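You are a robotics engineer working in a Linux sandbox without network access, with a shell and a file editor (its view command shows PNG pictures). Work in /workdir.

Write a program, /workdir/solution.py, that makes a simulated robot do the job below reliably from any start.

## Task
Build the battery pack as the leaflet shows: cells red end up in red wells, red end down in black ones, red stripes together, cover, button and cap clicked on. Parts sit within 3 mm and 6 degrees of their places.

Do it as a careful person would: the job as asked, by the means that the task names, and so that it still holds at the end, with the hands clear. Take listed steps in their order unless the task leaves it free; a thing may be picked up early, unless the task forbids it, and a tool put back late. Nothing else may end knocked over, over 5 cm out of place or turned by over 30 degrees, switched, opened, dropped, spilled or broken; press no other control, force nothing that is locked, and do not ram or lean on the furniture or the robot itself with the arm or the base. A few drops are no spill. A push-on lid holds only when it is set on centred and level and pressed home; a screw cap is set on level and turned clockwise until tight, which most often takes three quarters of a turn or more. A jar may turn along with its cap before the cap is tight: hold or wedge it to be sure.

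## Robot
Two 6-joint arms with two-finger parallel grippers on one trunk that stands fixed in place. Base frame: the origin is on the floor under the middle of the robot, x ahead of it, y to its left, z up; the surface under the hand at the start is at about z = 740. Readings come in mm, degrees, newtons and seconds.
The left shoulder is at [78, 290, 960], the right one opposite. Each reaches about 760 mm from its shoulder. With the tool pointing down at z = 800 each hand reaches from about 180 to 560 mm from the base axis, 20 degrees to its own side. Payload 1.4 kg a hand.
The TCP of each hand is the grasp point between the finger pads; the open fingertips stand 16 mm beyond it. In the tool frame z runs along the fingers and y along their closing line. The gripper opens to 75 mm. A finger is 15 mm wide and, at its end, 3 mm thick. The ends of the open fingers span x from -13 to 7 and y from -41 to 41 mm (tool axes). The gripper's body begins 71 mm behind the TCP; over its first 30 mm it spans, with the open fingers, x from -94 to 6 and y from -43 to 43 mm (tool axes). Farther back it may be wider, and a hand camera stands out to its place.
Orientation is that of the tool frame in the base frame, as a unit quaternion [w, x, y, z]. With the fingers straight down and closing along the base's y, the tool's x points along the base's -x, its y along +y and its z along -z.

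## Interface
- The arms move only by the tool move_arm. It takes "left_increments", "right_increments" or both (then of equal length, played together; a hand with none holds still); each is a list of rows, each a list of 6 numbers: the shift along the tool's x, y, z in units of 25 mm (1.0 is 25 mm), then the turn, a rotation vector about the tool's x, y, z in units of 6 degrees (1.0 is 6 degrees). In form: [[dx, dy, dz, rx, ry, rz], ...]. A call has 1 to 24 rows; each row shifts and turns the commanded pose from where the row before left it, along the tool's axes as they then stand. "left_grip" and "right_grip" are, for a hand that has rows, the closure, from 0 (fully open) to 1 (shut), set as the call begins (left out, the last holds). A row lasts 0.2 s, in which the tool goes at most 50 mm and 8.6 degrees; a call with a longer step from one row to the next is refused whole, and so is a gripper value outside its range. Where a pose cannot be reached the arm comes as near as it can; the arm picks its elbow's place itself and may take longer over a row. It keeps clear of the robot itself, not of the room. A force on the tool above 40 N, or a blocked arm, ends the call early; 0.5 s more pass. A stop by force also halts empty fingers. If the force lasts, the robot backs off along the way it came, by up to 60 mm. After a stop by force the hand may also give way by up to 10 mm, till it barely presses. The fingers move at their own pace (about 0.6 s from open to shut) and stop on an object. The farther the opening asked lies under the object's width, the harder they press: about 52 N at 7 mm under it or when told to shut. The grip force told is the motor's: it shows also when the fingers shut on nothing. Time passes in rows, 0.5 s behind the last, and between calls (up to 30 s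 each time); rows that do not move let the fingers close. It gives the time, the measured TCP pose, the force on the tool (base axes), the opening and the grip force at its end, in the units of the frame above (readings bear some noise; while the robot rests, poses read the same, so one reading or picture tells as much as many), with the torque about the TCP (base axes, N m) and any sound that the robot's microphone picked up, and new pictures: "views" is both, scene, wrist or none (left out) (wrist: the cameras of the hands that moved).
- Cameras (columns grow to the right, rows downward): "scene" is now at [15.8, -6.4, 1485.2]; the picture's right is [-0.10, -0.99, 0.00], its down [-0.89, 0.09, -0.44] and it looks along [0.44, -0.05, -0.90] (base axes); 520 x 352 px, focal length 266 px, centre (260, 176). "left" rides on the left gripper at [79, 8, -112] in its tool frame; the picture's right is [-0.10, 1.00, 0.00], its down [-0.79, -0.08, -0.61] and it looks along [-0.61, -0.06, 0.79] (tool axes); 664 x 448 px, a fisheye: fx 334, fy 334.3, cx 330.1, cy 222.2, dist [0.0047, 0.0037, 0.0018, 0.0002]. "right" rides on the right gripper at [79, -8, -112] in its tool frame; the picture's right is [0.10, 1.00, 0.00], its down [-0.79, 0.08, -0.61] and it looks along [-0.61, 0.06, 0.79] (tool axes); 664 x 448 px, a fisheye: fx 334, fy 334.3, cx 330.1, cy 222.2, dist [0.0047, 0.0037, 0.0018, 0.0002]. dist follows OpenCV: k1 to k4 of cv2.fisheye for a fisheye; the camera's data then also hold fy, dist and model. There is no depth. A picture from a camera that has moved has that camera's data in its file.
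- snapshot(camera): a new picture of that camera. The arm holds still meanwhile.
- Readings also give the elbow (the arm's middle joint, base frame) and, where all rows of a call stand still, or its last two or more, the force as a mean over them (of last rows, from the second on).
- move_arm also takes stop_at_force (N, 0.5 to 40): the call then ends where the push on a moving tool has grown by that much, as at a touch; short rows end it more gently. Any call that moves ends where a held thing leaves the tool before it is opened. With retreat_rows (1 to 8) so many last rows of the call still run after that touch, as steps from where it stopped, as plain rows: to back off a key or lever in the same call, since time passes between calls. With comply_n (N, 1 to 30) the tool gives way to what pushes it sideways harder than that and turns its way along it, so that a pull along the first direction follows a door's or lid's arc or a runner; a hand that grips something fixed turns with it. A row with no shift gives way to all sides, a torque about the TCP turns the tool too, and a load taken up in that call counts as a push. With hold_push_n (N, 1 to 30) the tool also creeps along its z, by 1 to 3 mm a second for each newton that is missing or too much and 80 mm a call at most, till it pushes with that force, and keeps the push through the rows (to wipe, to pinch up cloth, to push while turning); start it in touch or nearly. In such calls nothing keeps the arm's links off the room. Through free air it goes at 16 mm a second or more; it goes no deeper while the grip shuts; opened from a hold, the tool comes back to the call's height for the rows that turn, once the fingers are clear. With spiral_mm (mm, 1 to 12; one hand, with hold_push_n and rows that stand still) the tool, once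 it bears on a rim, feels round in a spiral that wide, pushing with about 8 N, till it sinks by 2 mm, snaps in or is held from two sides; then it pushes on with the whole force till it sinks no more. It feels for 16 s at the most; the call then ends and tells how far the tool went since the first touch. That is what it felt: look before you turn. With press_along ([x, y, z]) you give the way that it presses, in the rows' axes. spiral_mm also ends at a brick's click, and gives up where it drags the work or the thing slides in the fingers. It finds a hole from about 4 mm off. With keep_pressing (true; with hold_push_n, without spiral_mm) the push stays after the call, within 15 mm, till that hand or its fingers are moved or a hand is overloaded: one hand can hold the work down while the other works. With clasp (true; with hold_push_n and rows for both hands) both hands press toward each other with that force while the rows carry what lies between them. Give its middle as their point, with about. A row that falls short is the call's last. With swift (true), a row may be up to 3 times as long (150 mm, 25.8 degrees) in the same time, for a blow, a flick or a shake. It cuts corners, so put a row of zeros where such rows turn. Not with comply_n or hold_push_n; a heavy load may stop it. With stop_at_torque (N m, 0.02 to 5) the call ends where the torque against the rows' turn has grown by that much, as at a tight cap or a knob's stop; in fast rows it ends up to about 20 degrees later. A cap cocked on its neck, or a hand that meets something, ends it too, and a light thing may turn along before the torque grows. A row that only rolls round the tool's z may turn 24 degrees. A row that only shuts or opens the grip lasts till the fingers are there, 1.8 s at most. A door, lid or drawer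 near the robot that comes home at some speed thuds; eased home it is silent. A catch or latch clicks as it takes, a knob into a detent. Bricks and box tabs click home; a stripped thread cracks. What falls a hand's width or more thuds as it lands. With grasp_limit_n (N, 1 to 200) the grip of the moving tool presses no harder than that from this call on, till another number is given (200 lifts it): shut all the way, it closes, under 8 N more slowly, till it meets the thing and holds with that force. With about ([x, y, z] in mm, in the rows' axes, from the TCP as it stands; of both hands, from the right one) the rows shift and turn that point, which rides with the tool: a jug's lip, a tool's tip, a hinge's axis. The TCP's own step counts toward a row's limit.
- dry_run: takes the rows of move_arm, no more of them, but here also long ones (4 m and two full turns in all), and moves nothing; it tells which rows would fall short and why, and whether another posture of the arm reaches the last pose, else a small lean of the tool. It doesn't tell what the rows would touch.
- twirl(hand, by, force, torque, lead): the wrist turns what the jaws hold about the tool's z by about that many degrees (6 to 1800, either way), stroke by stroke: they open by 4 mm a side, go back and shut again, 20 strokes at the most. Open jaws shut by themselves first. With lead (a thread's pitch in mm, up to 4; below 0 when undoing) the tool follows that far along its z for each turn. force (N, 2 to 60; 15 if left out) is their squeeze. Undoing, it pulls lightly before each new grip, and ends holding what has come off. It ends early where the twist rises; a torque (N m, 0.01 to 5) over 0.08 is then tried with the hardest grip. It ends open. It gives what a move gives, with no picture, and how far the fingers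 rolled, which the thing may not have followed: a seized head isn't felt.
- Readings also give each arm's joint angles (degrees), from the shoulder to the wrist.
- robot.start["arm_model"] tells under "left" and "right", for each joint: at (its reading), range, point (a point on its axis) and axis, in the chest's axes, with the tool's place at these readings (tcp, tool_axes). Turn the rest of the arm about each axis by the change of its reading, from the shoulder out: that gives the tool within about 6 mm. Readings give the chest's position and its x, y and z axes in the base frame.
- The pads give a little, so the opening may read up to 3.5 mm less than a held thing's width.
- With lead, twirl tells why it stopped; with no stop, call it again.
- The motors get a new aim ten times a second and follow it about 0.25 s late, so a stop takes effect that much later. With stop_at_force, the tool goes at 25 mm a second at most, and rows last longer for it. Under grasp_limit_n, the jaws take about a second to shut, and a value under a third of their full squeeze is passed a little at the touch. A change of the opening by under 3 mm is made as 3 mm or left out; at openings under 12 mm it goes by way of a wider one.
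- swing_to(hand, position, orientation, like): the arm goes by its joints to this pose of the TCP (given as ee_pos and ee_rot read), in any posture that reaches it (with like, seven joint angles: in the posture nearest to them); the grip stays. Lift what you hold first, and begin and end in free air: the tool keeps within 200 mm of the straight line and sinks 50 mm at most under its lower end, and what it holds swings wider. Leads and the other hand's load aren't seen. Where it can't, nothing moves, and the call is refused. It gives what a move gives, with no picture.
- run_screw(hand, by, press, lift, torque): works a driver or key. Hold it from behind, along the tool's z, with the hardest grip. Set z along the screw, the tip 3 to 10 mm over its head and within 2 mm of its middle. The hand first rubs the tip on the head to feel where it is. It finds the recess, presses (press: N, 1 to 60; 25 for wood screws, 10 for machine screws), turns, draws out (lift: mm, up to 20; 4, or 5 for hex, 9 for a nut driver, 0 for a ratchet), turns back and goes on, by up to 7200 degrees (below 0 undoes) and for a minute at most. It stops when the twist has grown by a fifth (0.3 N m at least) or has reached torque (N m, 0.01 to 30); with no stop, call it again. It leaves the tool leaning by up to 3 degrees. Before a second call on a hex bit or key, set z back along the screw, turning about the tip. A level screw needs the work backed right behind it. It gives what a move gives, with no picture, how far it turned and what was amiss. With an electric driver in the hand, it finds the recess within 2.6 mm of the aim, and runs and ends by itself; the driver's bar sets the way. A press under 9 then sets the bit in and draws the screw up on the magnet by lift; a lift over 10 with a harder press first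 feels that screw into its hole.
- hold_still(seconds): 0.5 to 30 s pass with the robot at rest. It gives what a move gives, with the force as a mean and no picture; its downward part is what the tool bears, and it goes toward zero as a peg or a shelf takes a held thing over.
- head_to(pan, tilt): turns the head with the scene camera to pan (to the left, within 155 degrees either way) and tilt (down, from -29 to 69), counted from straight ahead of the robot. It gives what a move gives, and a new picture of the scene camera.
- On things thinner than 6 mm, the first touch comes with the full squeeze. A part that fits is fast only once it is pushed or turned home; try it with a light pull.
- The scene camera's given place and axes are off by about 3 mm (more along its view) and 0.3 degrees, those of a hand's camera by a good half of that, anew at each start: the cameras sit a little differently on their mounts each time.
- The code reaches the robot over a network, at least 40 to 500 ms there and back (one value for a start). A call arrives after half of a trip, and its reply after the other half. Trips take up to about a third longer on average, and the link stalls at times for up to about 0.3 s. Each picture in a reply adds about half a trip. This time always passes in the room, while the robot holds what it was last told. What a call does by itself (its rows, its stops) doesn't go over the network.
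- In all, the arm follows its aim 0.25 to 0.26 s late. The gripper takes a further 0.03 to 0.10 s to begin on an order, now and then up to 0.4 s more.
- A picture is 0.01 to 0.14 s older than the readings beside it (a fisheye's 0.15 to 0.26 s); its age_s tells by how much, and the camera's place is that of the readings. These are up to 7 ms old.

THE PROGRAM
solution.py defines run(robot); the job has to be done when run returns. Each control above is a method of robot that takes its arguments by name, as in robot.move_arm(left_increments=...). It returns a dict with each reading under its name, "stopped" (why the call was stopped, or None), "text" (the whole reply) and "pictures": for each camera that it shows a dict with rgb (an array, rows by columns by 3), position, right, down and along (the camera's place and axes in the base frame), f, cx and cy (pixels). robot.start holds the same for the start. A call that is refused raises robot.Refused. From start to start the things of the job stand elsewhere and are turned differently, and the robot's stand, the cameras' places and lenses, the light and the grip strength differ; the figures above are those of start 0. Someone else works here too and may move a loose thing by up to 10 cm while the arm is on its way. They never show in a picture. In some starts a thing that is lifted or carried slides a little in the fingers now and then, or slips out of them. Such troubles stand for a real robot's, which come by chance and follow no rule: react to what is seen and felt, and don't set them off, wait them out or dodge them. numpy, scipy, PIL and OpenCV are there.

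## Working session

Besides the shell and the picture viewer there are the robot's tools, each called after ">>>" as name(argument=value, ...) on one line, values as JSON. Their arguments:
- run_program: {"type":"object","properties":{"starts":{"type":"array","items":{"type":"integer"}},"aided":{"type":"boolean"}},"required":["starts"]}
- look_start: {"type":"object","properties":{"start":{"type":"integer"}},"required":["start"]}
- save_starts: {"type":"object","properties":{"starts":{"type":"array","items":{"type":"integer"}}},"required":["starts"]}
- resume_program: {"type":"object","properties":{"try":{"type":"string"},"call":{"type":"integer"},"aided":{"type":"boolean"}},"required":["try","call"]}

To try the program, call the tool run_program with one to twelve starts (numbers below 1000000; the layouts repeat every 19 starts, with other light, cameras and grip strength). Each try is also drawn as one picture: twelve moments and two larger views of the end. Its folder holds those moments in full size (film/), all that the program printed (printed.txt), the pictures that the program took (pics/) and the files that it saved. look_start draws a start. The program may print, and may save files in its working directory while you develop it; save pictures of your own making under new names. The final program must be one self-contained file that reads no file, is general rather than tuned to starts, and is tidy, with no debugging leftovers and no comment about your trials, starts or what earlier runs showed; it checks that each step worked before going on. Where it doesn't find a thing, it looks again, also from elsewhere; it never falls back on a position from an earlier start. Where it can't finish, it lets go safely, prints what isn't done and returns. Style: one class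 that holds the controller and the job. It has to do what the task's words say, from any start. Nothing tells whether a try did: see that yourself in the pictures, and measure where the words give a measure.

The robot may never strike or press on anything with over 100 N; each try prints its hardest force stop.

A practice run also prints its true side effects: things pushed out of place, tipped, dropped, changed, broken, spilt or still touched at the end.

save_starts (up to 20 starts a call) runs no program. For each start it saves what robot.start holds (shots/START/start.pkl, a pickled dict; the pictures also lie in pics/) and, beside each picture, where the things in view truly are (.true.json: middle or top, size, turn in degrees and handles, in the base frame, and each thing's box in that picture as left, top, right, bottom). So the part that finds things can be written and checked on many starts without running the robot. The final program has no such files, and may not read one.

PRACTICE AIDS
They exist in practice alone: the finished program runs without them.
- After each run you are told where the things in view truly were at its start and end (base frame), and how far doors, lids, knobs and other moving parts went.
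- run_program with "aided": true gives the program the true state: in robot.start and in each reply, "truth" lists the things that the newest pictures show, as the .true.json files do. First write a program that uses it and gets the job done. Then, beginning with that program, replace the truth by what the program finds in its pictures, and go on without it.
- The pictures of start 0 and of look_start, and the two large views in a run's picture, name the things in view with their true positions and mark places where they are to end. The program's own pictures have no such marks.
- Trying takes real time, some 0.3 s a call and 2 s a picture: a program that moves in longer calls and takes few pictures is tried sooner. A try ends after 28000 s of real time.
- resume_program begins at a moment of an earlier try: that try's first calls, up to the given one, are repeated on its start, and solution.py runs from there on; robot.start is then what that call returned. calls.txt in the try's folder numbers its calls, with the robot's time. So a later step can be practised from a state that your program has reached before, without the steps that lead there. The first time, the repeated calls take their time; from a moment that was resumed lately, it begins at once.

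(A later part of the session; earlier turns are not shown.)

```bash
cd /workdir && cat src/d_vision.py
```

```text
# ---------------------------------------------------------------- pictures

def make_view(picture, camera_pose=None):
    """A picture with its lens and camera pose; x of that pose is right, y down, z ahead."""
    given = Rotation.from_matrix(np.array([picture["right"], picture["down"], picture["along"]]).T)
    given = pose(picture["position"], given.as_matrix())
    fisheye = picture.get("model") == "fisheye"
    return Record(rgb=np.asarray(picture["rgb"], np.uint8), given=given,
                  pose=given if camera_pose is None else camera_pose, gain=np.ones(3, np.float32),
                  focal=np.array([picture["f"], picture.get("fy", picture["f"])]),
                  centre=np.array([picture["cx"], picture["cy"]]) - PIXEL_OFFSET[fisheye],
                  dist=np.array(picture["dist"]) if fisheye else None, blockers=[])


PIXEL_OFFSET = {True: 0.0, False: 0.5}


def lens_factor(view, theta):
    k, t2 = view.dist, theta * theta
    return 1 + t2 * (k[0] + t2 * (k[1] + t2 * (k[2] + t2 * k[3])))


def project(view, points):
    p = (points - view.pose[:3, 3]) @ view.pose[:3, :3]
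    if view.dist is None:
        scale = 1 / np.maximum(p[..., 2], 1.0)
    else:
        r = np.hypot(p[..., 0], p[..., 1]) + 1e-9
        theta = np.arctan2(r, p[..., 2])
        scale = theta * lens_factor(view, np.minimum(theta, 1.5)) / r
    return p[..., :2] * scale[..., None] * view.focal + view.centre


def rays_through(view, pixels):
    p = (pixels - view.centre) / view.focal
    if view.dist is None:
        return unit(np.c_[p, np.ones(len(p))]) @ view.pose[:3, :3].T
    theta = r = np.hypot(p[:, 0], p[:, 1]) + 1e-9
    for _ in range(4):
        theta = r / lens_factor(view, theta)
    return np.c_[p * (np.sin(theta) / r)[:, None], np.cos(theta)] @ view.pose[:3, :3].T


def in_picture(view, pixels, border=3):
    height, width = view.rgb.shape[:2]
    inside = ((pixels > border) & (pixels < [width - 1 - border, height - 1 - border])).all(-1)
    return inside & (np.linalg.norm(pixels - view.centre, axis=-1) < 1.06 * view.focal[0]
                     if view.dist is not None else True)


def sample(image, pixels):
    """The image's values at pixels given as an array of two axes."""
    pixels = pixels.astype(np.float32)
    return cv2.remap(image, pixels[..., 0], pixels[..., 1], cv2.INTER_LINEAR, borderMode=cv2.BORDER_REPLICATE)


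def smoothed(view, sigma):
    return cv2.GaussianBlur(view.rgb.astype(np.float32), (0, 0), sigma) * view.gain


def expected_edges(view, targets, others, most=900):
    """The edges of the targets that this view should show, with the change of colour across each."""
    eye, parts = view.pose[:3, 3], []
    for index, thing in enumerate(targets):
        m = thing.model
        facing = np.einsum("nij,nj->ni", m.normals, unit(apply(inv(thing.pose), eye) - m.points)) > 0
        sharp = (m.normals[:, 0] * m.normals[:, 1]).sum(1) < 0.7
        k = np.flatnonzero((facing[:, 0] != facing[:, 1]) & (sharp | ~m.hollow) | sharp & (facing[:, 0] | m.hollow))
        parts.append((apply(thing.pose, m.points[k]), m.tangents[k] @ thing.pose[:3, :3].T, np.full(len(k), index), sharp[k]))
    points, tangents, owner, sharp = (np.concatenate(c) for c in zip(*parts))
    pixels = project(view, points)
    along = project(view, points + 0.1 * tangents) - pixels
    along_share = np.linalg.norm(along, axis=1) * np.linalg.norm(points - eye, axis=1) / (0.1 * view.focal[0])
    k = np.flatnonzero(in_picture(view, pixels) & (along_share > 0.2))
    if len(k) > 3 * most:
        k = np.sort(np.random.default_rng(0).choice(k, 3 * most, replace=False))
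    points, pixels, owner, sharp, across = points[k], pixels[k], owner[k], sharp[k], unit(along[k])[:, ::-1] * [1, -1]
    things = [*targets, *others, *view.blockers]
    offsets = np.array([-1.5, -0.1, 0.1, 1.5])[:, None, None]
    hit = cast(things, eye, rays_through(view, (pixels + offsets * across).reshape(-1, 2)), len(targets))
    depth, met, colour = hit.depth.reshape(4, -1), hit.thing.reshape(4, -1), hit.colour.reshape(4, -1, 3)
    gap = depth - np.linalg.norm(points - eye, axis=1)
    own = ((met[1:3] == owner) & (abs(gap[1:3]) < np.where(sharp, 1, 5) + depth[1:3].clip(0, 2000) / 250)).any(0)
    free = ((met == owner) | (gap > -4)).all(0)
    change, shiny = colour[3] - colour[0], hit.shiny.reshape(4, -1)[[0, 3]].any(0)
    contrast = np.linalg.norm(change, axis=1) / (np.linalg.norm(colour[3] + colour[0], axis=1) / 2 + 60)
    is_edge = np.linalg.norm(colour[2] - colour[1], axis=1) > 0.4 * np.linalg.norm(change, axis=1)
    k = np.flatnonzero(own & free & is_edge & (contrast > 0.09))
    return Record(points=points[k], pixels=pixels[k], across=across[k], change=unit(change[k]), shiny=shiny[k],
                  contrast=contrast[k], view=view)


def edge_motion(edges, pivot):
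    """How the edges' pixels move with a twist of their things about the pivot."""
    view, arm = edges.view, edges.points - pivot
    by_shift = np.stack([project(view, edges.points + 0.01 * e) - edges.pixels for e in np.eye(3)], -1) / 0.01
    return np.concatenate([by_shift, np.radians(np.cross(arm[:, None], by_shift))], -1)


def edge_strength(edges, slope, brightness):
    """How well colour slopes, one row for each edge point, agree with the expected change."""
    size = np.linalg.norm(slope, axis=-1)
    agreed = np.maximum(np.einsum("nkc,nc->nk", slope, edges.change), 0.25 * size)
    return np.where(edges.shiny[:, None], size, agreed) / (brightness + 60)


def edge_candidates(edges, reach):
    """The three likeliest places of each edge point along its normal: offsets and weights."""
    steps = np.arange(-reach - 1, reach + 1.1, 0.5)
    image, along = smoothed(edges.view, 0.6), edges.across[:, None, ::-1] * [1, -1]
    line = edges.pixels[:, None] + steps[:, None] * edges.across[:, None]
    profile = sum(sample(image, line + s * along) for s in (-1, 0, 1)) / 3
    slope = (profile[:, 3:] - profile[:, :-3]) / 1.5
    score = edge_strength(edges, slope, np.linalg.norm(profile[:, 3:] + profile[:, :-3], axis=-1) / 2)
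    raw = np.linalg.norm(slope, axis=-1)
    raw = np.where(edges.shiny[:, None], raw, np.maximum(np.einsum("nkc,nc->nk", slope, edges.change), 0.25 * raw))
    before, here, after = raw[:, :-2], raw[:, 1:-1], raw[:, 2:]
    peak = np.where((here > before) & (here >= after), score[:, 1:-1], 0)
    fine = 0.25 * (before - after) / np.minimum(before - 2 * here + after, -1e-6)
    best = np.argsort(-peak, 1)[:, :3]
    offset = np.take_along_axis(steps[2:-3] + 0.25 + fine, best, 1)
    strength = np.take_along_axis(peak, best, 1)
    usual = 0.012 + 0.06 * np.minimum(edges.contrast, 1)[:, None]
    return offset, strength ** 2 / (strength ** 2 + usual ** 2)


def rough_twist(all_edges, motions, centre, cov, rounds=4, count=700):
    """The twist, drawn from the given spread, that lays most edges on slopes of their pictures."""
    rng, root = np.random.default_rng(0), np.linalg.cholesky(cov + 1e-9 * np.eye(6))
    best, width = np.zeros(6), 1.0
    wobble = np.sqrt(np.mean(np.concatenate([((m @ root) ** 2).sum((1, 2)) for m in motions])))
    for _ in range(rounds):
        draws = best + width * rng.standard_normal((count, 6)) * (np.arange(count) > 0)[:, None]
        score = -0.01 * (draws ** 2).sum(1) * sum(min(len(m), 250) for m in motions) / 6
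        sigma = float(np.clip(wobble * width / 6, 1.0, 4.0))
        for edges, motion in zip(all_edges, motions):
            k = np.unique(np.linspace(0, len(motion) - 1, 250).astype(int))
            image = smoothed(edges.view, sigma)
            at = edges.pixels[k, None] + np.einsum("nij,kj->nki", motion[k], centre + draws @ root.T)
            a, b = (sample(image, at + s * sigma * edges.across[k, None]) for s in (-1, 1))
            strength = edge_strength(Record(change=edges.change[k], shiny=edges.shiny[k]), b - a,
                                     np.linalg.norm(a + b, axis=-1) / 2)
            score += (strength / (strength + 0.04 + 0.25 * edges.contrast[k, None])).sum(0)
        best, width = draws[score.argmax()], width * 0.45
    return centre + root @ best


def fit_twist(find_edges, start, cov, sign=1, search=False, reaches=(5, 3)):
    """Refines a pose by edges. find_edges(pose) lists the edges expected in each view at that pose.

    sign is 1 for the pose of a thing and -1 for that of the camera. The result tells the pose, what the
    edges alone know of it (information), its covariance and the share of edge points that were met.
    """
    T, prior = start, np.linalg.inv(cov)
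    fit = Record(pose=T, information=np.zeros((6, 6)), cov=cov, support=0.0, count=0)
    for reach in ((None,) if search else ()) + tuple(reaches):
        all_edges = [e for e in find_edges(T) if len(e.points) > 2]
        if not all_edges:
            return fit
        motions = [sign * edge_motion(e, T[:3, 3]) for e in all_edges]
        home = twist_between(T, start)
        if reach is None:
            T = moved(T, rough_twist(all_edges, motions, home, cov))
            continue
        J = np.concatenate([np.einsum("nij,ni->nj", m, e.across) for e, m in zip(all_edges, motions)])
        offset, weight = (np.concatenate(c) for c in zip(*[edge_candidates(e, reach) for e in all_edges]))
        trust = np.concatenate([np.full(len(m), min(1, 60 / len(m)) / 0.5 ** 2) for m in motions])
        step = np.zeros(6)
        for sigma in np.geomspace(reach / 1.6, 0.7, 8):
            share = weight * np.exp(-0.5 * ((offset - (J @ step)[:, None]) / sigma) ** 2)
            total = share.sum(1)
            share = share / (total + 0.05)[:, None] * weight * trust[:, None]
            information = (J * share.sum(1)[:, None]).T @ J
            step = np.linalg.solve(information + prior, J.T @ (share * offset).sum(1) + prior @ home)
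        T = moved(T, step)
        met = (weight * (abs(offset - (J @ step)[:, None]) < 1.2)).max(1)
        fit = Record(pose=T, information=information, cov=np.linalg.inv(information + prior),
                     support=float(met.mean()), count=len(met))
    return fit


def fit_things(things, views, others, cov, search=False, reaches=(5, 3)):
    """The pose of a thing, and of any that move with it, from views whose cameras are known."""
    middle = things[0].pose @ pose(things[0].model.middle)

    def find_edges(T):
        trial = [thing(t.model, T @ inv(middle) @ t.pose) for t in things]
        return [expected_edges(v, trial, others) for v in views]

    fit = fit_twist(find_edges, middle, cov, 1, search, reaches)
    fit.pose = fit.pose @ pose(-things[0].model.middle)
    return fit


def from_elsewhere(view, T):
    """The view with another guess of its camera's pose. What blocks the view rides with the camera."""
    blockers = [thing(b.model, T @ inv(view.pose) @ b.pose) for b in view.blockers]
    return Record(**{**vars(view), "pose": T, "blockers": blockers})


def fit_camera(view, marks, others, cov, search=False, reaches=(5, 3)):
    """The pose of a camera from things whose poses are known."""
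    return fit_twist(lambda T: [expected_edges(from_elsewhere(view, T), marks, others)], view.pose, cov, -1, search, reaches)
```

```bash
cd /workdir && cat src/f_find.py; cat sb.sh lg.sh ex.sh res.sh
```

```text
# ---------------------------------------------------------------- finding things

def find_bench(view, board_z):
    """The bench's frame, which lies in the nest, from a picture of the head camera."""
    pixel = 4.0
    xs, ys = np.arange(-50, 950, pixel), np.arange(-850, 850, pixel)
    plane = np.stack([*np.meshgrid(xs, ys, indexing="ij"), np.full((len(xs), len(ys)), board_z)], -1)

    def detail(image):
        image = np.log(image.astype(np.float32) + 20)
        return np.tanh(4 * (cv2.GaussianBlur(image, (0, 0), 1) - cv2.GaussianBlur(image, (0, 0), 6)))

    seen = detail(sample(smoothed(view, 0.6), project(view, plane)))
    around = np.stack([*np.meshgrid(np.arange(-260, 261, pixel), np.arange(-460, 461, pixel), indexing="ij")], -1)
    rays = unit(np.c_[around.reshape(-1, 2), np.full(around[..., 0].size, -3000.0)])
    fits = []
    for yaw in range(-105, -74, 5):
        things = [thing(shape, turn("z", yaw)) for shape in (GROUND, BENCH, TRAY)]
        drawn = detail(cast(things, 3000 * UP, rays).colour.reshape(*around.shape[:2], 3))
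        _, score, _, (column, row) = cv2.minMaxLoc(cv2.matchTemplate(seen, drawn, cv2.TM_CCOEFF_NORMED))
        fits.append((score, shift(xs[row] + 260, ys[column] + 460, board_z) @ turn("z", yaw)))
    T = max(fits, key=lambda fit: fit[0])[1]
    return fit_things([thing(BENCH, T), thing(TRAY, T)], [view], [thing(GROUND, T)], spread(8, 8, 3, 0.01, 0.01, 2), True)


def find_leaflet(view, bench):
    """The leaflet stands on the table behind the board."""
    fits = [fit_things([thing(LEAFLET, bench @ shift(x, 185, -BOARD_HEIGHT + 4) @ turn("z", 90))], [view],
                       [thing(GROUND, bench)], spread(20, 25, 1, 0.5, 0.5, 5), True) for x in range(-120, 121, 60)]
    return max(fits, key=lambda fit: fit.support)


def find_camera(view, marks, others, cov):
    """A camera's pose from things whose poses are known; while the arm is little known, the search starts from many guesses."""
    doubt = np.sqrt(np.trace(cov[3:, 3:]))
    if doubt < 1.5:
        fit = fit_camera(view, marks, others, cov, doubt > 0.6)
        if fit.support > 0.68:
            return fit
        wider = fit_camera(view, marks, others, cov + spread(2, 2, 2, 0.5, 0.5, 0.5), True, (8, 5, 3))
        return wider if wider.support > fit.support + 0.05 else fit
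    guess, fits = view.pose, []
    for twist in np.random.default_rng(0).multivariate_normal(np.zeros(6), cov, 40) * (np.arange(40) > 0)[:, None]:
        fits.append(fit_camera(from_elsewhere(view, moved(guess, twist)), marks, others, cov, True, (8, 5, 3)))
        if len(fits) > 2 and max(fit.support for fit in fits) > 0.75:
            break
    return max(fits, key=lambda fit: fit.support)


def balance(view, things):
    """Sets a view's gain so that the board, or else the table, shows its usual colour."""
    height, width = view.rgb.shape[:2]
    pixels = np.stack(np.meshgrid(np.arange(8, width, 16), np.arange(8, height, 16)), -1).reshape(-1, 2)
    pixels = pixels[in_picture(view, pixels)]
    hit = cast([*things, *view.blockers], view.pose[:3, 3], rays_through(view, pixels))
    for colour in (BOARD, TABLE):
        on_it = pixels[(abs(hit.colour - colour) < 1).all(1) & (hit.depth < 900)]
        if len(on_it) > 25:
            seen = np.percentile(view.rgb[on_it[:, 1], on_it[:, 0]], 60, axis=0)
            view.gain = (np.array(colour) / np.maximum(seen, 10)).astype(np.float32)
            return


# ---------------------------------------------------------------- finding loose parts

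UNLIKE = 5.0  # the most that a pixel can differ from a tone
TABLE_TOP = np.stack(np.meshgrid(np.arange(-530, 641, 5), np.arange(-230, 251, 5)), -1)  # in the bench's frame


def tone(rgb):
    """A colour as two hues and a brightness, each in units of its usual scatter."""
    r, g, b = np.moveaxis(np.log(np.asarray(rgb, np.float32) + 12), -1, 0)
    return np.stack([(r - g) / 0.1, (g - b) / 0.15, g / 0.45], -1)


def mismatch(seen, expected, shiny=False):
    """How unlike two tones are, with allowance for glare."""
    change, to_white = seen - expected, tone((255, 255, 250)) - expected
    glare = np.clip((change * to_white).sum(-1) / (to_white ** 2).sum(-1), 0, np.where(shiny, np.float32(1), np.float32(0.3)))
    return np.minimum(0.5 * ((change - glare[..., None] * to_white) ** 2).sum(-1) + 2.5 * glare, UNLIKE)


def presence(part, view, others, rival=()):
    """The share of a part's pixels that look more like it than like a rival or what is behind; nan if too few can tell."""
    corners = project(view, np.vstack([apply(t.pose, t.model.corners) for t in (part, *rival)]))
    pixels = np.stack(np.meshgrid(*np.linspace(corners.min(0), corners.max(0), 45 if rival else 30).T), -1).reshape(-1, 2)
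    pixels = pixels[in_picture(view, pixels)]
    rays, rest = rays_through(view, pixels), [*others, *view.blockers]
    there, gone = (cast([*some, *rest], view.pose[:3, 3], rays, len(rival)) for some in ([part], rival))
    seen = tone(smoothed(view, 0.6)[tuple(pixels.round().astype(int).T[::-1])])
    unlike_it, unlike_behind = (mismatch(seen, tone(hit.colour), hit.shiny) for hit in (there, gone))
    may_glare = there.shiny & (unlike_behind <= unlike_it) & (unlike_it < 3.5)
    telling = (mismatch(tone(there.colour), tone(gone.colour)) > 1.2) & ~may_glare
    return np.mean((unlike_it < unlike_behind)[telling]) if telling.sum() > 60 else np.nan


def mean_presence(part, views, others):
    """The mean over the views that can tell; nan if none can."""
    return np.mean([share for share in (presence(part, view, others) for view in views) if share >= 0] or np.nan)


def level_at(bench, points):
    """The height of the board or the table under points."""
    on_board = (abs(apply(inv(bench), points)[..., :2] - BOARD_MIDDLE) < np.divide(BOARD_SIZE, 2)).all(-1)
    return bench[2, 3] - BOARD_HEIGHT * ~on_board


def settled(poses, size, bench):
    """Level boxes of this size, let down onto the board, the table, or the board's edge."""
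    local = apply(inv(bench), poses[:, :3, 3])[:, :2] - BOARD_MIDDLE
    beyond = (local - local.clip(-np.divide(BOARD_SIZE, 2), np.divide(BOARD_SIZE, 2))) @ bench[:3, :2].T
    half = abs(np.einsum("ni,nij->nj", unit(beyond), poses[:, :3, :3])) @ size / 2
    slope = np.where(length(beyond) < half, np.minimum(BOARD_HEIGHT / (length(beyond) + half + 1e-6), 0.6), 0)
    drop = level_at(bench, poses[:, :3, 3]) + half * slope + size[2] / 2 - poses[:, 2, 3]
    return moved(poses, np.c_[drop[:, None] * UP, np.cross(UP, unit(beyond)) * np.degrees(np.arcsin(slope))[:, None]])


def unexplained(view, known):
    """A half-size picture: its tones, how ill the known things explain them, and how far off those things are."""
    seen = tone(smoothed(view, 0.8)[::2, ::2])
    pixels = np.stack(np.meshgrid(np.arange(0, view.rgb.shape[1], 4), np.arange(0, view.rgb.shape[0], 4)), -1)
    things = [*known, *view.blockers]
    hit = cast(things, view.pose[:3, 3], rays_through(view, pixels.reshape(-1, 2)))
    motley = np.array([t.model in (LEAFLET, SURROUNDINGS, STAND, TRUNK, PALM) for t in things] + [True])[hit.thing]
    maps = np.c_[tone(hit.colour), hit.shiny, motley, hit.depth.clip(0, 3000)].reshape(*pixels.shape[:2], 6)
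    maps = np.pad(maps.repeat(2, 0).repeat(2, 1), ((2, 2), (2, 2), (0, 0)), "edge").astype(np.float32)
    height, width = seen.shape[:2]
    near = [maps[i:i + height, j:j + width] for i, j in ((2, 2), (1, 1), (1, 4), (4, 1), (4, 4))]
    misfit = np.min([np.minimum(mismatch(seen, m[..., :3], m[..., 3] > 0), UNLIKE - 4.2 * m[..., 4]) for m in near], 0)
    misfit = np.minimum(misfit, mismatch(seen, tone(TEAL)) + 1)
    depth = np.where(in_picture(view, np.indices((height, width)).transpose(1, 2, 0)[..., ::-1] * 2), near[0][..., 5], 0)
    return Record(view=view, image=np.dstack([seen, misfit]).astype(np.float32), depth=depth.astype(np.float32))


def read_off(evidence, points):
    """The tone and the misfit at points, given in two axes, and whether each point is in sight."""
    pixels = project(evidence.view, points) / 2
    values = sample(evidence.image, pixels)
    return values[..., :3], values[..., 3], length(points - evidence.view.pose[:3, 3]) < sample(evidence.depth, pixels) + 7


def skin(shape, rest):
    """Points all over a part that rests this way round, with their outward directions and tones."""
    low, high = apply(rest, shape.corners).min(0), apply(rest, shape.corners).max(0)
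    rest, size = pose(-(low + high) / 2) @ rest, high - low
    filled = Record(**{**vars(shape), "solids": [Record(**{**vars(s), "holes": ()}) for s in shape.solids]})
    step, columns = np.sqrt((size[0] * size[1] + 2 * size[2] * size[:2].sum()) / 150), []
    for normal in np.vstack([np.eye(3), -np.eye(3)[:2]]):
        counts = np.where(normal == 0, np.ceil(size / step), 1).astype(int)
        grid = (np.indices(counts).reshape(3, -1).T + 0.5) / counts * size - size / 2
        rays = unit(grid - 3000 * normal)
        outer, inner = (cast([thing(m, rest)], 3000 * normal, rays) for m in (filled, shape))
        k = np.flatnonzero(inner.thing == 0)
        area = np.prod((size / counts)[normal == 0])
        columns.append((3000 * normal + rays[k] * outer.depth[k, None], np.tile(area * normal, (len(k), 1)),
                        tone(inner.colour[k]), inner.shiny[k]))
    points, normals, tones, shiny = (np.concatenate(c) for c in zip(*columns))
    alike, share, main = mismatch(tones[:, None], tones) < 0.7, length(normals) * (0.4 + (normals[:, 2] > 0)), []
    share /= share.sum()
    while (alike @ share).max() > 0.15:
        main.append((alike @ share).argmax())
        share[alike[main[-1]]] = 0
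    return Record(rest=rest, size=size, points=points, normals=normals, tones=tones, shiny=shiny, main=main)


def colour_gain(surface, poses, evidences):
    """By how much a part at each of the poses would explain the pictures better, and the area of it in sight."""
    points, gain, area = apply(poses, surface.points), 0, 0
    for evidence in evidences:
        seen, misfit, in_sight = read_off(evidence, points)
        toward = unit(apply(inv(poses), evidence.view.pose[:3, 3]))
        weight = np.maximum(toward @ surface.normals.T, 0) * in_sight / len(evidences)
        gain += (weight * np.clip(misfit - mismatch(seen, surface.tones, surface.shiny), -3, 3)).sum(1)
        area += weight.sum(1)
    return gain, area


def likely_spots(surfaces, evidences, bench, count, lifts):
    """Where on the table top, or at these heights over it, the pictures show a part's colours."""
    floor = apply(bench, np.dstack([TABLE_TOP, np.zeros(TABLE_TOP.shape[:2])]))
    floor[..., 2] = level_at(bench, floor)
    floors = floor + np.multiply.outer(lifts, UP)[:, None, None]
    scores = np.zeros(floors.shape[:3])
    for floor, score in zip(floors, scores):
        for surface in surfaces[::2]:
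            points, total, weight = floor + UP * (surface.size[2] / 2 + surface.points[:, 2].mean()), 0, 0.3
            for evidence in evidences:
                seen, misfit, in_sight = read_off(evidence, points)
                share = in_sight * (300 / length(points - evidence.view.pose[:3, 3])).clip(0, 1) ** 4
                fit = np.min([mismatch(seen, surface.tones[k], surface.shiny[k]) for k in surface.main], 0)
                total, weight = total + share * np.clip(misfit - fit, -2, 3), weight + share
            score[:] = np.maximum(score, cv2.GaussianBlur(total / weight, (0, 0), surface.size[:2].min() / 20))
    spots = []
    while len(spots) < count and scores.max() > 0.25:
        spots.append(floors[np.unravel_index(scores.argmax(), scores.shape)])
        scores[length(floors - spots[-1]) < max(17, 0.55 * surfaces[0].size[:2].max())] = 0
    return spots


def colour_guess(shape, surface, spot, evidences, bench, aloft):
    """The pose near a spot at which a part's colours best explain the pictures. Unless aloft, it starts out at rest."""
    rng, reach, count = np.random.default_rng(0), 0.2 * surface.size[:2].max(), 400 if aloft else 120
    best = pose(spot + UP * surface.size[2] / 2) @ turn("z", np.arange(0, 360, 15))
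    first_rounds = zip((1, 0.7, 0.5, 0.3), aloft * np.array([3.5, 3, 2.2, 1.5]))
    for shrink, free in (*first_rounds, (0.3, 1), (0.2, 0.7), (0.13, 0.45), (0.08, 0.3), (0.05, 0.2)):
        twists = rng.standard_normal((count, 6)) * [reach * shrink, reach * shrink, 4 * free, 9 * free, 9 * free, 20 * shrink]
        poses = moved(best[np.arange(count) % len(best)], twists)
        poses[::4] = poses[::4] @ turn("z", 90 * rng.integers(1, 4, count // 4))
        if not free:
            poses = settled(pose(poses[:, :3, 3]) @ turn("z", heading(poses[:, :3, 0])), surface.size, bench)
        poses = np.vstack([poses, best[:3]]) if shrink < 1 else poses
        gain, area = colour_gain(surface, poses, evidences)
        order = np.argsort(-gain * (0.97 + 0.03 * (poses[:, 2, 2] > 0.9999)))[:int(3 + 12 * shrink)]
        best = poses[order]
    return thing(shape, best[0] @ surface.rest, gain=gain[order[0]], area=area[order[0]], views=[e.view for e in evidences])


def nearest_evidence(evidences, point, count=5):
    """The pictures that show a point from nearest by."""
    around = point + np.array([[(0, 0, 0), (15, 0, 0), (-15, 0, 0), (0, 15, 0), (0, -15, 0)]])
    showing = [e for e in evidences if read_off(e, around)[2].mean() > 0.5]
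    return sorted(showing, key=lambda e: length(e.view.pose[:3, 3] - point))[:count]


def overlap(a, b):
    """Whether two things would have to share room."""
    return any(distance_to(apply(s.pose, 0.7 * s.model.points[::3] + 0.3 * s.model.middle), [t], 5).min() < -1
               or length(apply(s.pose, s.model.middle) - apply(t.pose, t.model.middle)) < 12 for s, t in ((a, b), (b, a)))


def resting_pose(shape, T, views, known, bench):
    """A loose part's pose by its edges. It lies level on the board or the table unless they clearly say otherwise."""
    free = fit_things([thing(shape, T)], views, known, spread(3, 3, 3, 5, 5, 5), True, (4, 3))
    middle, axes = apply(free.pose, shape.middle), np.vstack([free.pose[:3, :3].T, -free.pose[:3, :3].T])
    top = axes[axes[:, 2].argmax()]
    T = moved(free.pose @ pose(shape.middle), np.r_[0, 0, 0, unit(np.cross(top, UP)) * angle_between(top, UP)]) @ pose(-shape.middle)
    T[2, 3] += level_at(bench, middle) - apply(T, shape.corners)[:, 2].min()
    level = fit_things([thing(shape, T)], views, known, spread(2, 2, 0.4, 0.1, 0.1, 4), True, (4, 3))
    return level if level.support > free.support - 0.04 and angle_between(top, UP) < 8 or level.support > free.support else free


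def is_sound(part, views, things):
    """Whether a part's colours show, and it rests on the other things without sinking into them."""
    inner = 0.8 * part.model.points + 0.2 * part.model.middle
    gap, inner_gap = (distance_to(apply(part.pose, points), things, 10, False) for points in (part.model.points, inner))
    return gap.min() < 5 and np.mean(inner_gap < -1.5) < 0.08 and not mean_presence(part, views, things) < 0.6


def find_parts(wanted, views, known, bench, thorough=False):
    """Looks for parts all over the table top; if thorough, in odd poses and on top of other things, too.

    wanted lists one model for each part.
    """
    evidences, guesses, found = [unexplained(view, known) for view in views], [], []

    def refine(guess):
        fit = max((resting_pose(guess.model, guess.pose @ T, guess.views[:4], known + found, bench)
                   for T in guess.model.lookalikes), key=lambda fit: fit.support)
        usual = any(fit.pose[2, :3] @ rest[2, :3] > 0.95 for rest in guess.model.rests)
        guess.pose, guess.gain = fit.pose, guess.gain * fit.support ** 3 * (1.3 if usual else 1)
        clear = fit.support > (0.56 if thorough else 0.62) and fit.count > 40
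        return clear and is_sound(guess, guess.views[:3], [*known, *found, thing(FIXTURES, bench)])

    for shape in {id(shape): shape for shape in wanted}.values():
        count = sum(w is shape for w in wanted)
        surfaces = [skin(shape, rest) for rest in shape.rests + shape.odd_rests * thorough]
        for aloft in (False, True)[:1 + thorough]:
            spots = likely_spots(surfaces, evidences, bench, count + 4, np.arange(10, 115, 17) if aloft else np.zeros(1))
            sights = [(spot, nearest_evidence(evidences, spot + UP * shape.high[2] * 0.7)) for spot in spots]
            for surface in surfaces:
                some = [colour_guess(shape, surface, spot, near, bench, aloft) for spot, near in sights if near]
                some = sorted((guess for guess in some if guess.gain > 0.4 * guess.area), key=lambda guess: -guess.gain)
                guesses += filter(refine, some[:count + 2]) if thorough else some
    for guess in sorted(guesses, key=lambda guess: -guess.gain):
        missing = sum(w is guess.model for w in wanted) - sum(t.model is guess.model for t in found)
        if missing and not any(overlap(guess, t) for t in found) and refine(guess):
            found.append(thing(guess.model, guess.pose))
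    return found


def ribbing(button, view, others):
    """How strongly ribs show along the button's top, in percent of its brightness; nan unless the view looks across them."""
    face, across = button.pose @ shift(z=BUTTON.high[2]), np.arange(-7, 7.1, 0.25)
    points, eye = apply(face, np.stack(np.meshgrid(across, np.arange(-8.0, 9), 0), -1)[:, :, 0]), view.pose[:3, 3]
    hidden = cast([button, *others, *view.blockers], eye, unit(points[::4].reshape(-1, 3) - eye)).thing != 0
    clear = np.convolve(np.pad(hidden.reshape(-1, len(across)).any(0), 5, constant_values=True), np.ones(11), "valid") == 0
    pixels, toward = project(view, points), unit(apply(inv(face), eye))
    if toward[2] < 0.35 or abs(toward[0]) < 0.55 or clear.sum() < 26 or not in_picture(view, pixels).all():
        return np.nan
    profile = np.log(sample(view.rgb[..., :2].sum(-1, np.float32), pixels) + 20).mean(0)
    phase = 2 * np.pi * across / RIB_PITCH
    terms = np.c_[np.sin(phase), np.cos(phase), np.vander(across, clear.sum() // 11)]
    return 100 * length(np.linalg.lstsq(terms[clear], profile[clear], rcond=None)[0][:2])


#!/bin/bash
# sb.sh RUN : setbacks of every start, repeated lines folded
for d in runs/$(printf %03d $1)_start*; do echo "-- ${d#*start}"; grep -E "SETB|STOP|FAIL|Error|missing \['" $d/log.txt | cut -c1-110 | sed -E 's/^([0-9]+) [0-9]+s +/\1 /; s/SETBACK //; s/  */ /g; s/ cpu.*//; s/STOPPED move_arm stopped in //; s/; the commanded.*//' | awk '{k=$0; sub(/^[0-9]+ /,"",k); if(c[k]++<2) printf "%s; ",$0} END{print ""}'; done
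#!/bin/bash
# lg.sh RUN START [from-seat] : main events
f=$(ls -d runs/$(printf %03d $1)_start$2)/log.txt
sed -n "/== seat ${3:-0} /,\$p" $f | grep -E "TAKE|DRAG|TOP|sits|PRESS|SLID|lower|push|press|SOUND|SETB|STOP|SET D|search|NOT|FAIL|END|Error|jaws 0" | cut -c1-170 | sed 's/  */ /g'
#!/bin/bash
# ex.sh RUN START FROM TO [exclude-regex]
awk -v a=$3 -v b=$4 '$1>=a && $1<=b' runs/$(printf %03d $1)_start$2/log.txt | grep -vE "${5:-^x}" | cut -c1-140 | sed -E 's/^([0-9]+) [0-9]+s +/\1 /; s/  */ /g; s/\[ /[/g'
#!/bin/bash
# res.sh RUN_START SEAT UPTO [extra dev files] : builds a resuming solution, prints the call number
cd /workdir; d=$(python -c "from rv import *; print(rundir('$1'))"); n=$(python -c "from rv import *; print(state('$1',$2)['n'])")
echo "_STATE='$d/state$2.pkl'; _UPTO=$3" > v/args.py; shift 3
./build.sh dev/log.py v/args.py dev/res.py "$@"; echo $d call $n; sed -n "$((n-1)),$((n+2))p" $d/calls.txt | cut -c1-100
```

```bash
cd /workdir && ./sb.sh 27 | cut -c1-900; cat t9.py | head -40; cat body3.py | head -60
```

```text
-- 76
0 SETB drops at [4, 6, 11, 15, 16]; 78 SETB DROP at [-99.4 -24.3 123.5]; 79 the cell slipped out; 117 SETB DROP at [-185.8 -48.8 118.9]; 118 the cell slipped out; 190 SETB DROP at [367.8 -14.9 100.6]; 191 the contact carrier slipped out; 252 SETB DROP at [ 34.4 -16.2 149.5]; 253 the circuit board slipped out; 267 the circuit board did not stay as it was set down; 288 SETB DROP at [315. 61.4 170.8]; 289 the cover slipped out; 
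-- 77
0 SETB drops at [0, 2, 8, 13, 18]; 26 SETB DROP at [-333.8 -182.5 158.9]; 27 the cradle slipped out; 36 the cradle slipped out; 38 search: missing ['cradle']; 39 search: missing ['cradle']; 44 row 7 (left hand): the held thing left the tool; 101 the cradle does not go in; 144 the cradle does not go in; 151 the cradle is not where it was; 183 SETB DROP at [-56.9 -5. 86.1]; 184 the cell slipped out; 267 SETB DROP at [-156.9 -32.2 128.6]; 268 the cell slipped out; 284 the cell does not sit in its place; 374 SETB DROP at [192.7 -29.3 136.6]; 375 the wide bus bar slipped out; 464 SETB DROP at [384.4 -67.5 160.4]; 465 the cap slipped out; 
-- 78
0 SETB drops at [3, 7, 11, 13, 15]; 63 SETB DROP at [-375.9 -126.9 122.8]; 64 the cell slipped out; 122 SETB DROP at [-127. -6.8 130.9]; 123 the cell slipped out; 203 SETB DROP at [ 24.9 -118.3 134.4]; 204 the contact carrier slipped out; 266 SETB DROP at [ 8.5 -142.7 98. ]; 267 the wide bus bar slipped out; 313 SETB DROP at [132.5 -77.6 141.1]; 314 the circuit board slipped out; 377 row 11 (right hand): the arm was blocked (hand on something outside); th; 
-- 80
0 SETB drops at [3, 6, 12, 15, 17]; 62 SETB DROP at [-146.3 2. 142.6]; 63 the cell slipped out; 113 SETB DROP at [-115. -22.4 167. ]; 114 the cell slipped out; 209 SETB DROP at [237.5 147.7 79.9]; 210 the narrow bus bar slipped out; 239 the wide bus bar is not where it was; 259 the wide bus bar does not sit in its place; 280 SETB DROP at [ 161.8 -114. 110.3]; 281 the circuit board slipped out; 323 SETB DROP at [83.1 12.8 98.4]; 324 the button slipped out; 
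-- 82
0 SETB drops at [4, 10, 15, 16, 18]; 76 SETB DROP at [-181.1 -87.3 127. ]; 77 the cell slipped out; 159 SETB DROP at [-64.3 -81.4 85.4]; 160 the cell slipped out; 247 SETB DROP at [101.8 -57.8 139.7]; 248 the circuit board slipped out; 281 SETB DROP at [ 18.4 -73.4 187.4]; 282 the cover slipped out; 286 STOP SHORT ["right hand out of reach, approached as far as the arm can: row 23 (row 23: the arm would; 288 STOP SHORT ["right hand out of reach, approached as far as the arm can: row 7 (row 7: the arm would m; 290 STOP SHORT ["right hand out of reach, approached as far as the arm can: row 7 (row 7: the arm would m; 291 TRAVEL FAILED right; 291 the arm did not get there; 292 STOP SHORT ["right hand out of reach, approached as far as the arm can: row 6 (row 6: the arm would m; 294 STOP SHORT ["right hand out of reach, approached as far as the arm can: row 6 (row 6: the arm would m; 296 STOP
-- 83
0 SETB drops at [4, 6, 13, 15, 17]; 75 SETB DROP at [-208.5 -29.1 147.4]; 76 the cell slipped out; 78 search: missing ['cell']; 79 search: missing ['cell']; 110 SETB DROP at [-156.3 8.2 134.3]; 111 the cell slipped out; 254 SETB DROP at [ 35. 5.5 127.5]; 255 the wide bus bar slipped out; 264 the jaws missed the wide bus bar; 298 SETB DROP at [ 67.1 -37.8 138.6]; 299 the circuit board slipped out; 314 the circuit board did not stay as it was set down; 358 SETB DROP at [358.8 -6.6 129. ]; 359 the button slipped out; 
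-- 84
0 SETB drops at [1, 10, 12, 13, 15]; 38 SETB DROP at [-122.7 31.9 140.6]; 39 the cell slipped out; 110 TRAVEL FAILED left; 110 the arm did not get there; 182 SETB DROP at [-171.5 -50.6 136.3]; 183 the cell slipped out; 215 SETB DROP at [143.6 61.2 131.3]; 216 the narrow bus bar slipped out; 231 the narrow bus bar does not sit in its place; 257 SETB DROP at [271.7 -28.4 131.3]; 258 the wide bus bar slipped out; 292 SETB DROP at [133.1 -78.9 135.1]; 293 the circuit board slipped out; 
-- 86
0 SETB drops at [0, 2, 9, 13, 15]; 26 SETB DROP at [-134.9 56.7 54. ]; 27 the cradle slipped out; 58 SETB DROP at [-81.8 -10.2 130.8]; 59 the cell slipped out; 159 SETB DROP at [-38.5 -10.6 129.7]; 160 the cell slipped out; 162 search: missing ['cell']; 163 search: missing ['cell']; 204 the cell does not sit in its place; 233 the cell does not sit in its place; 267 no cell can be taken; 286 no cell can be taken; 474 the cell could not be put in its place; 
-- 88
0 SETB drops at [1, 9, 13, 15, 16]; 39 SETB DROP at [-140.3 -101.5 119.4]; 40 the cell slipped out; 146 SETB DROP at [-33.7 -13.5 126. ]; 147 the cell slipped out; 172 the cell does not sit in its place; 228 SETB DROP at [226.2 17.3 149.6]; 229 the wide bus bar slipped out; 263 SETB DROP at [ 156.4 -107.6 138.4]; 264 the circuit board slipped out; 286 SETB DROP at [252.6 71.7 182.3]; 287 the cover slipped out; 
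-- 90
0 SETB drops at [0, 2, 5, 13, 15]; 26 SETB DROP at [-50.3 53.4 50.3]; 27 the cradle slipped out; 57 SETB DROP at [-149.2 -60.6 133.7]; 58 the cell slipped out; 104 SETB DROP at [-173.4 -32.4 136. ]; 105 the cell slipped out; 108 the cell is not where it was; 219 the narrow bus bar does not sit in its place; 238 SETB DROP at [224.7 -46.8 101.2]; 239 the wide bus bar slipped out; 242 search: missing ['cap']; 243 search: missing ['cap']; 290 SETB DROP at [ 164. -114.3 108. ]; 291 the circuit board slipped out; 
-- 92
0 SETB drops at [4, 8, 15, 16, 18]; 77 SETB DROP at [-247.6 -64. 127.4]; 78 the cell slipped out; 135 SETB DROP at [-264.6 11.3 138.7]; 136 the cell slipped out; 152 STOP SHORT ["left hand out of reach, approached as far as the arm can: row 12 (row 12: the arm would ; 154 STOP SHORT ["left hand out of reach, approached as far as the arm can: row 10 (row 10: the arm would ; 245 SETB DROP at [ 156.6 -111.6 133.9]; 246 the circuit board slipped out; 277 SETB DROP at [ 25.8 -117.9 131.5]; 278 the cover slipped out; 321 SETB DROP at [258. 11.6 132.7]; 322 the cap slipped out; 
-- 93
0 SETB drops at [0, 1, 7, 12, 18]; 26 SETB DROP at [-107.9 43. 52.5]; 27 the cradle slipped out; 49 SETB DROP at [-59.7 -36.7 96.5]; 50 the cell slipped out; 136 SETB DROP at [-169.6 14.9 143. ]; 137 the cell slipped out; 178 STOP SHORT ["right hand out of reach, approached as far as the arm can: row 6 (row 6: the arm would m; 180 STOP SHORT ["right hand out of reach, approached as far as the arm can: row 10 (row 10: the arm would; 182 STOP SHORT ["right hand out of reach, approached as far as the arm can: row 10 (row 10: the arm would; 183 TRAVEL FAILED right; 183 the arm did not get there; 189 TRAVEL FAILED right; 189 the arm did not get there; 198 the jaws missed the cell; 257 SETB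 DROP at [162.8 44.6 127.6]; 258 the narrow bus bar slipped out; 293 the wide bus bar is not where it was; 366 SETB DROP at [ 382. -135.1 153.7]; 367 the cap slipped out; 
from rv import *
import re,os
# where the arm stood at each self-collision stop
out=[]
for d in sorted(glob.glob('/workdir/runs/0[12]*_start*')):
    if not os.path.exists(d+'/plays.pkl'): continue
    ns=[(int(l.split()[0]),l) for l in open(d+'/log.txt') if "robot's body" in l and 'SHORT' in l]
    if not ns: continue
    P=stream(d+'/plays.pkl')
    for n,l in ns:
        p=[p for p in P if p['n']>=n][0]; h=p['hand']; q=p['q1']; T=tool_at(h,q)
        print(d[-11:],n,h[0],'q',q.round(),'tcp',T[:3,3].round(),'z',(T[:3,2]*10).round(),'room %.0f'%body_room(h,q,30),'goal %.0f'%body_room(h,p['rows'][-1],30),'wrist',joint_frames(h,q)[4][:3,3].round(),joint_frames(h,q)[3][:3,3].round())
from body import *
from scipy.optimize import least_squares
np.set_printoptions(threshold=100000)
def boxd(p,lo,hi):
    d=np.maximum(lo-p,p-hi); return length(np.maximum(d,0))+np.minimum(d.max(-1),0)
TB=tool_at('left',B); TF=tool_at('left',FREE)
# symmetric pairs of balls
S0=np.array([(90,0,-121,30),(4,40,15,18),(-8,40,15,18),(0,50,-50,20),(-25,45,-12,20),(-85,45,-75,20),(-50,60,-60,20),(-44,0,-140,55)],float)
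n=len(S0)
def gaps(x,T):
    S=x[:4*n].reshape(n,4); Z0,W,cx,cr,cz=x[4*n:]; out=[]
    for s in (1,-1):
        Q=S[:,:3]*(1,s,1); Q[0,1]=S[0,1]
        P=apply(T,Q)
        a=boxd(P,np.array([-300,-W,0]),np.array([150,W,Z0]))
        b=np.maximum(length(P[...,:2]-(cx,300))-cr,P[...,2]-cz)
        out.append(np.stack([a,b],1)-S[:,3])
    return np.minimum(*out)
x0=np.r_[S0.ravel(),850,420,60,50,1050]
def res(x):
    return np.r_[gaps(x,TB).min((1,2)),1*np.minimum(gaps(x,TF[::2]).min((1,2)),0),(x-x0)/30]
r=least_squares(res,x0,loss='cauchy',f_scale=2); x=r.x
print(x[:4*n].reshape(n,4),x[4*n:]); g=gaps(x,TB); d=g.min((1,2))
print(np.percentile(d,[0,1,5,25,50,75,90,95,100]),np.percentile(gaps(x,TF).min((1,2)),[0,.1,1]))
print(np.bincount(g.reshape(len(g),-1).argmin(1),minlength=2*n).reshape(2,n))
k=np.argsort(d); k=k[abs(d[k])>7]
print(np.c_[d,g.reshape(len(g),-1).argmin(1),TB[:,:3,3],TB[:,:3,2]*100,TB[:,:3,0]*100,apply(TB,(86,0,-121))][k].round().astype(int))
```

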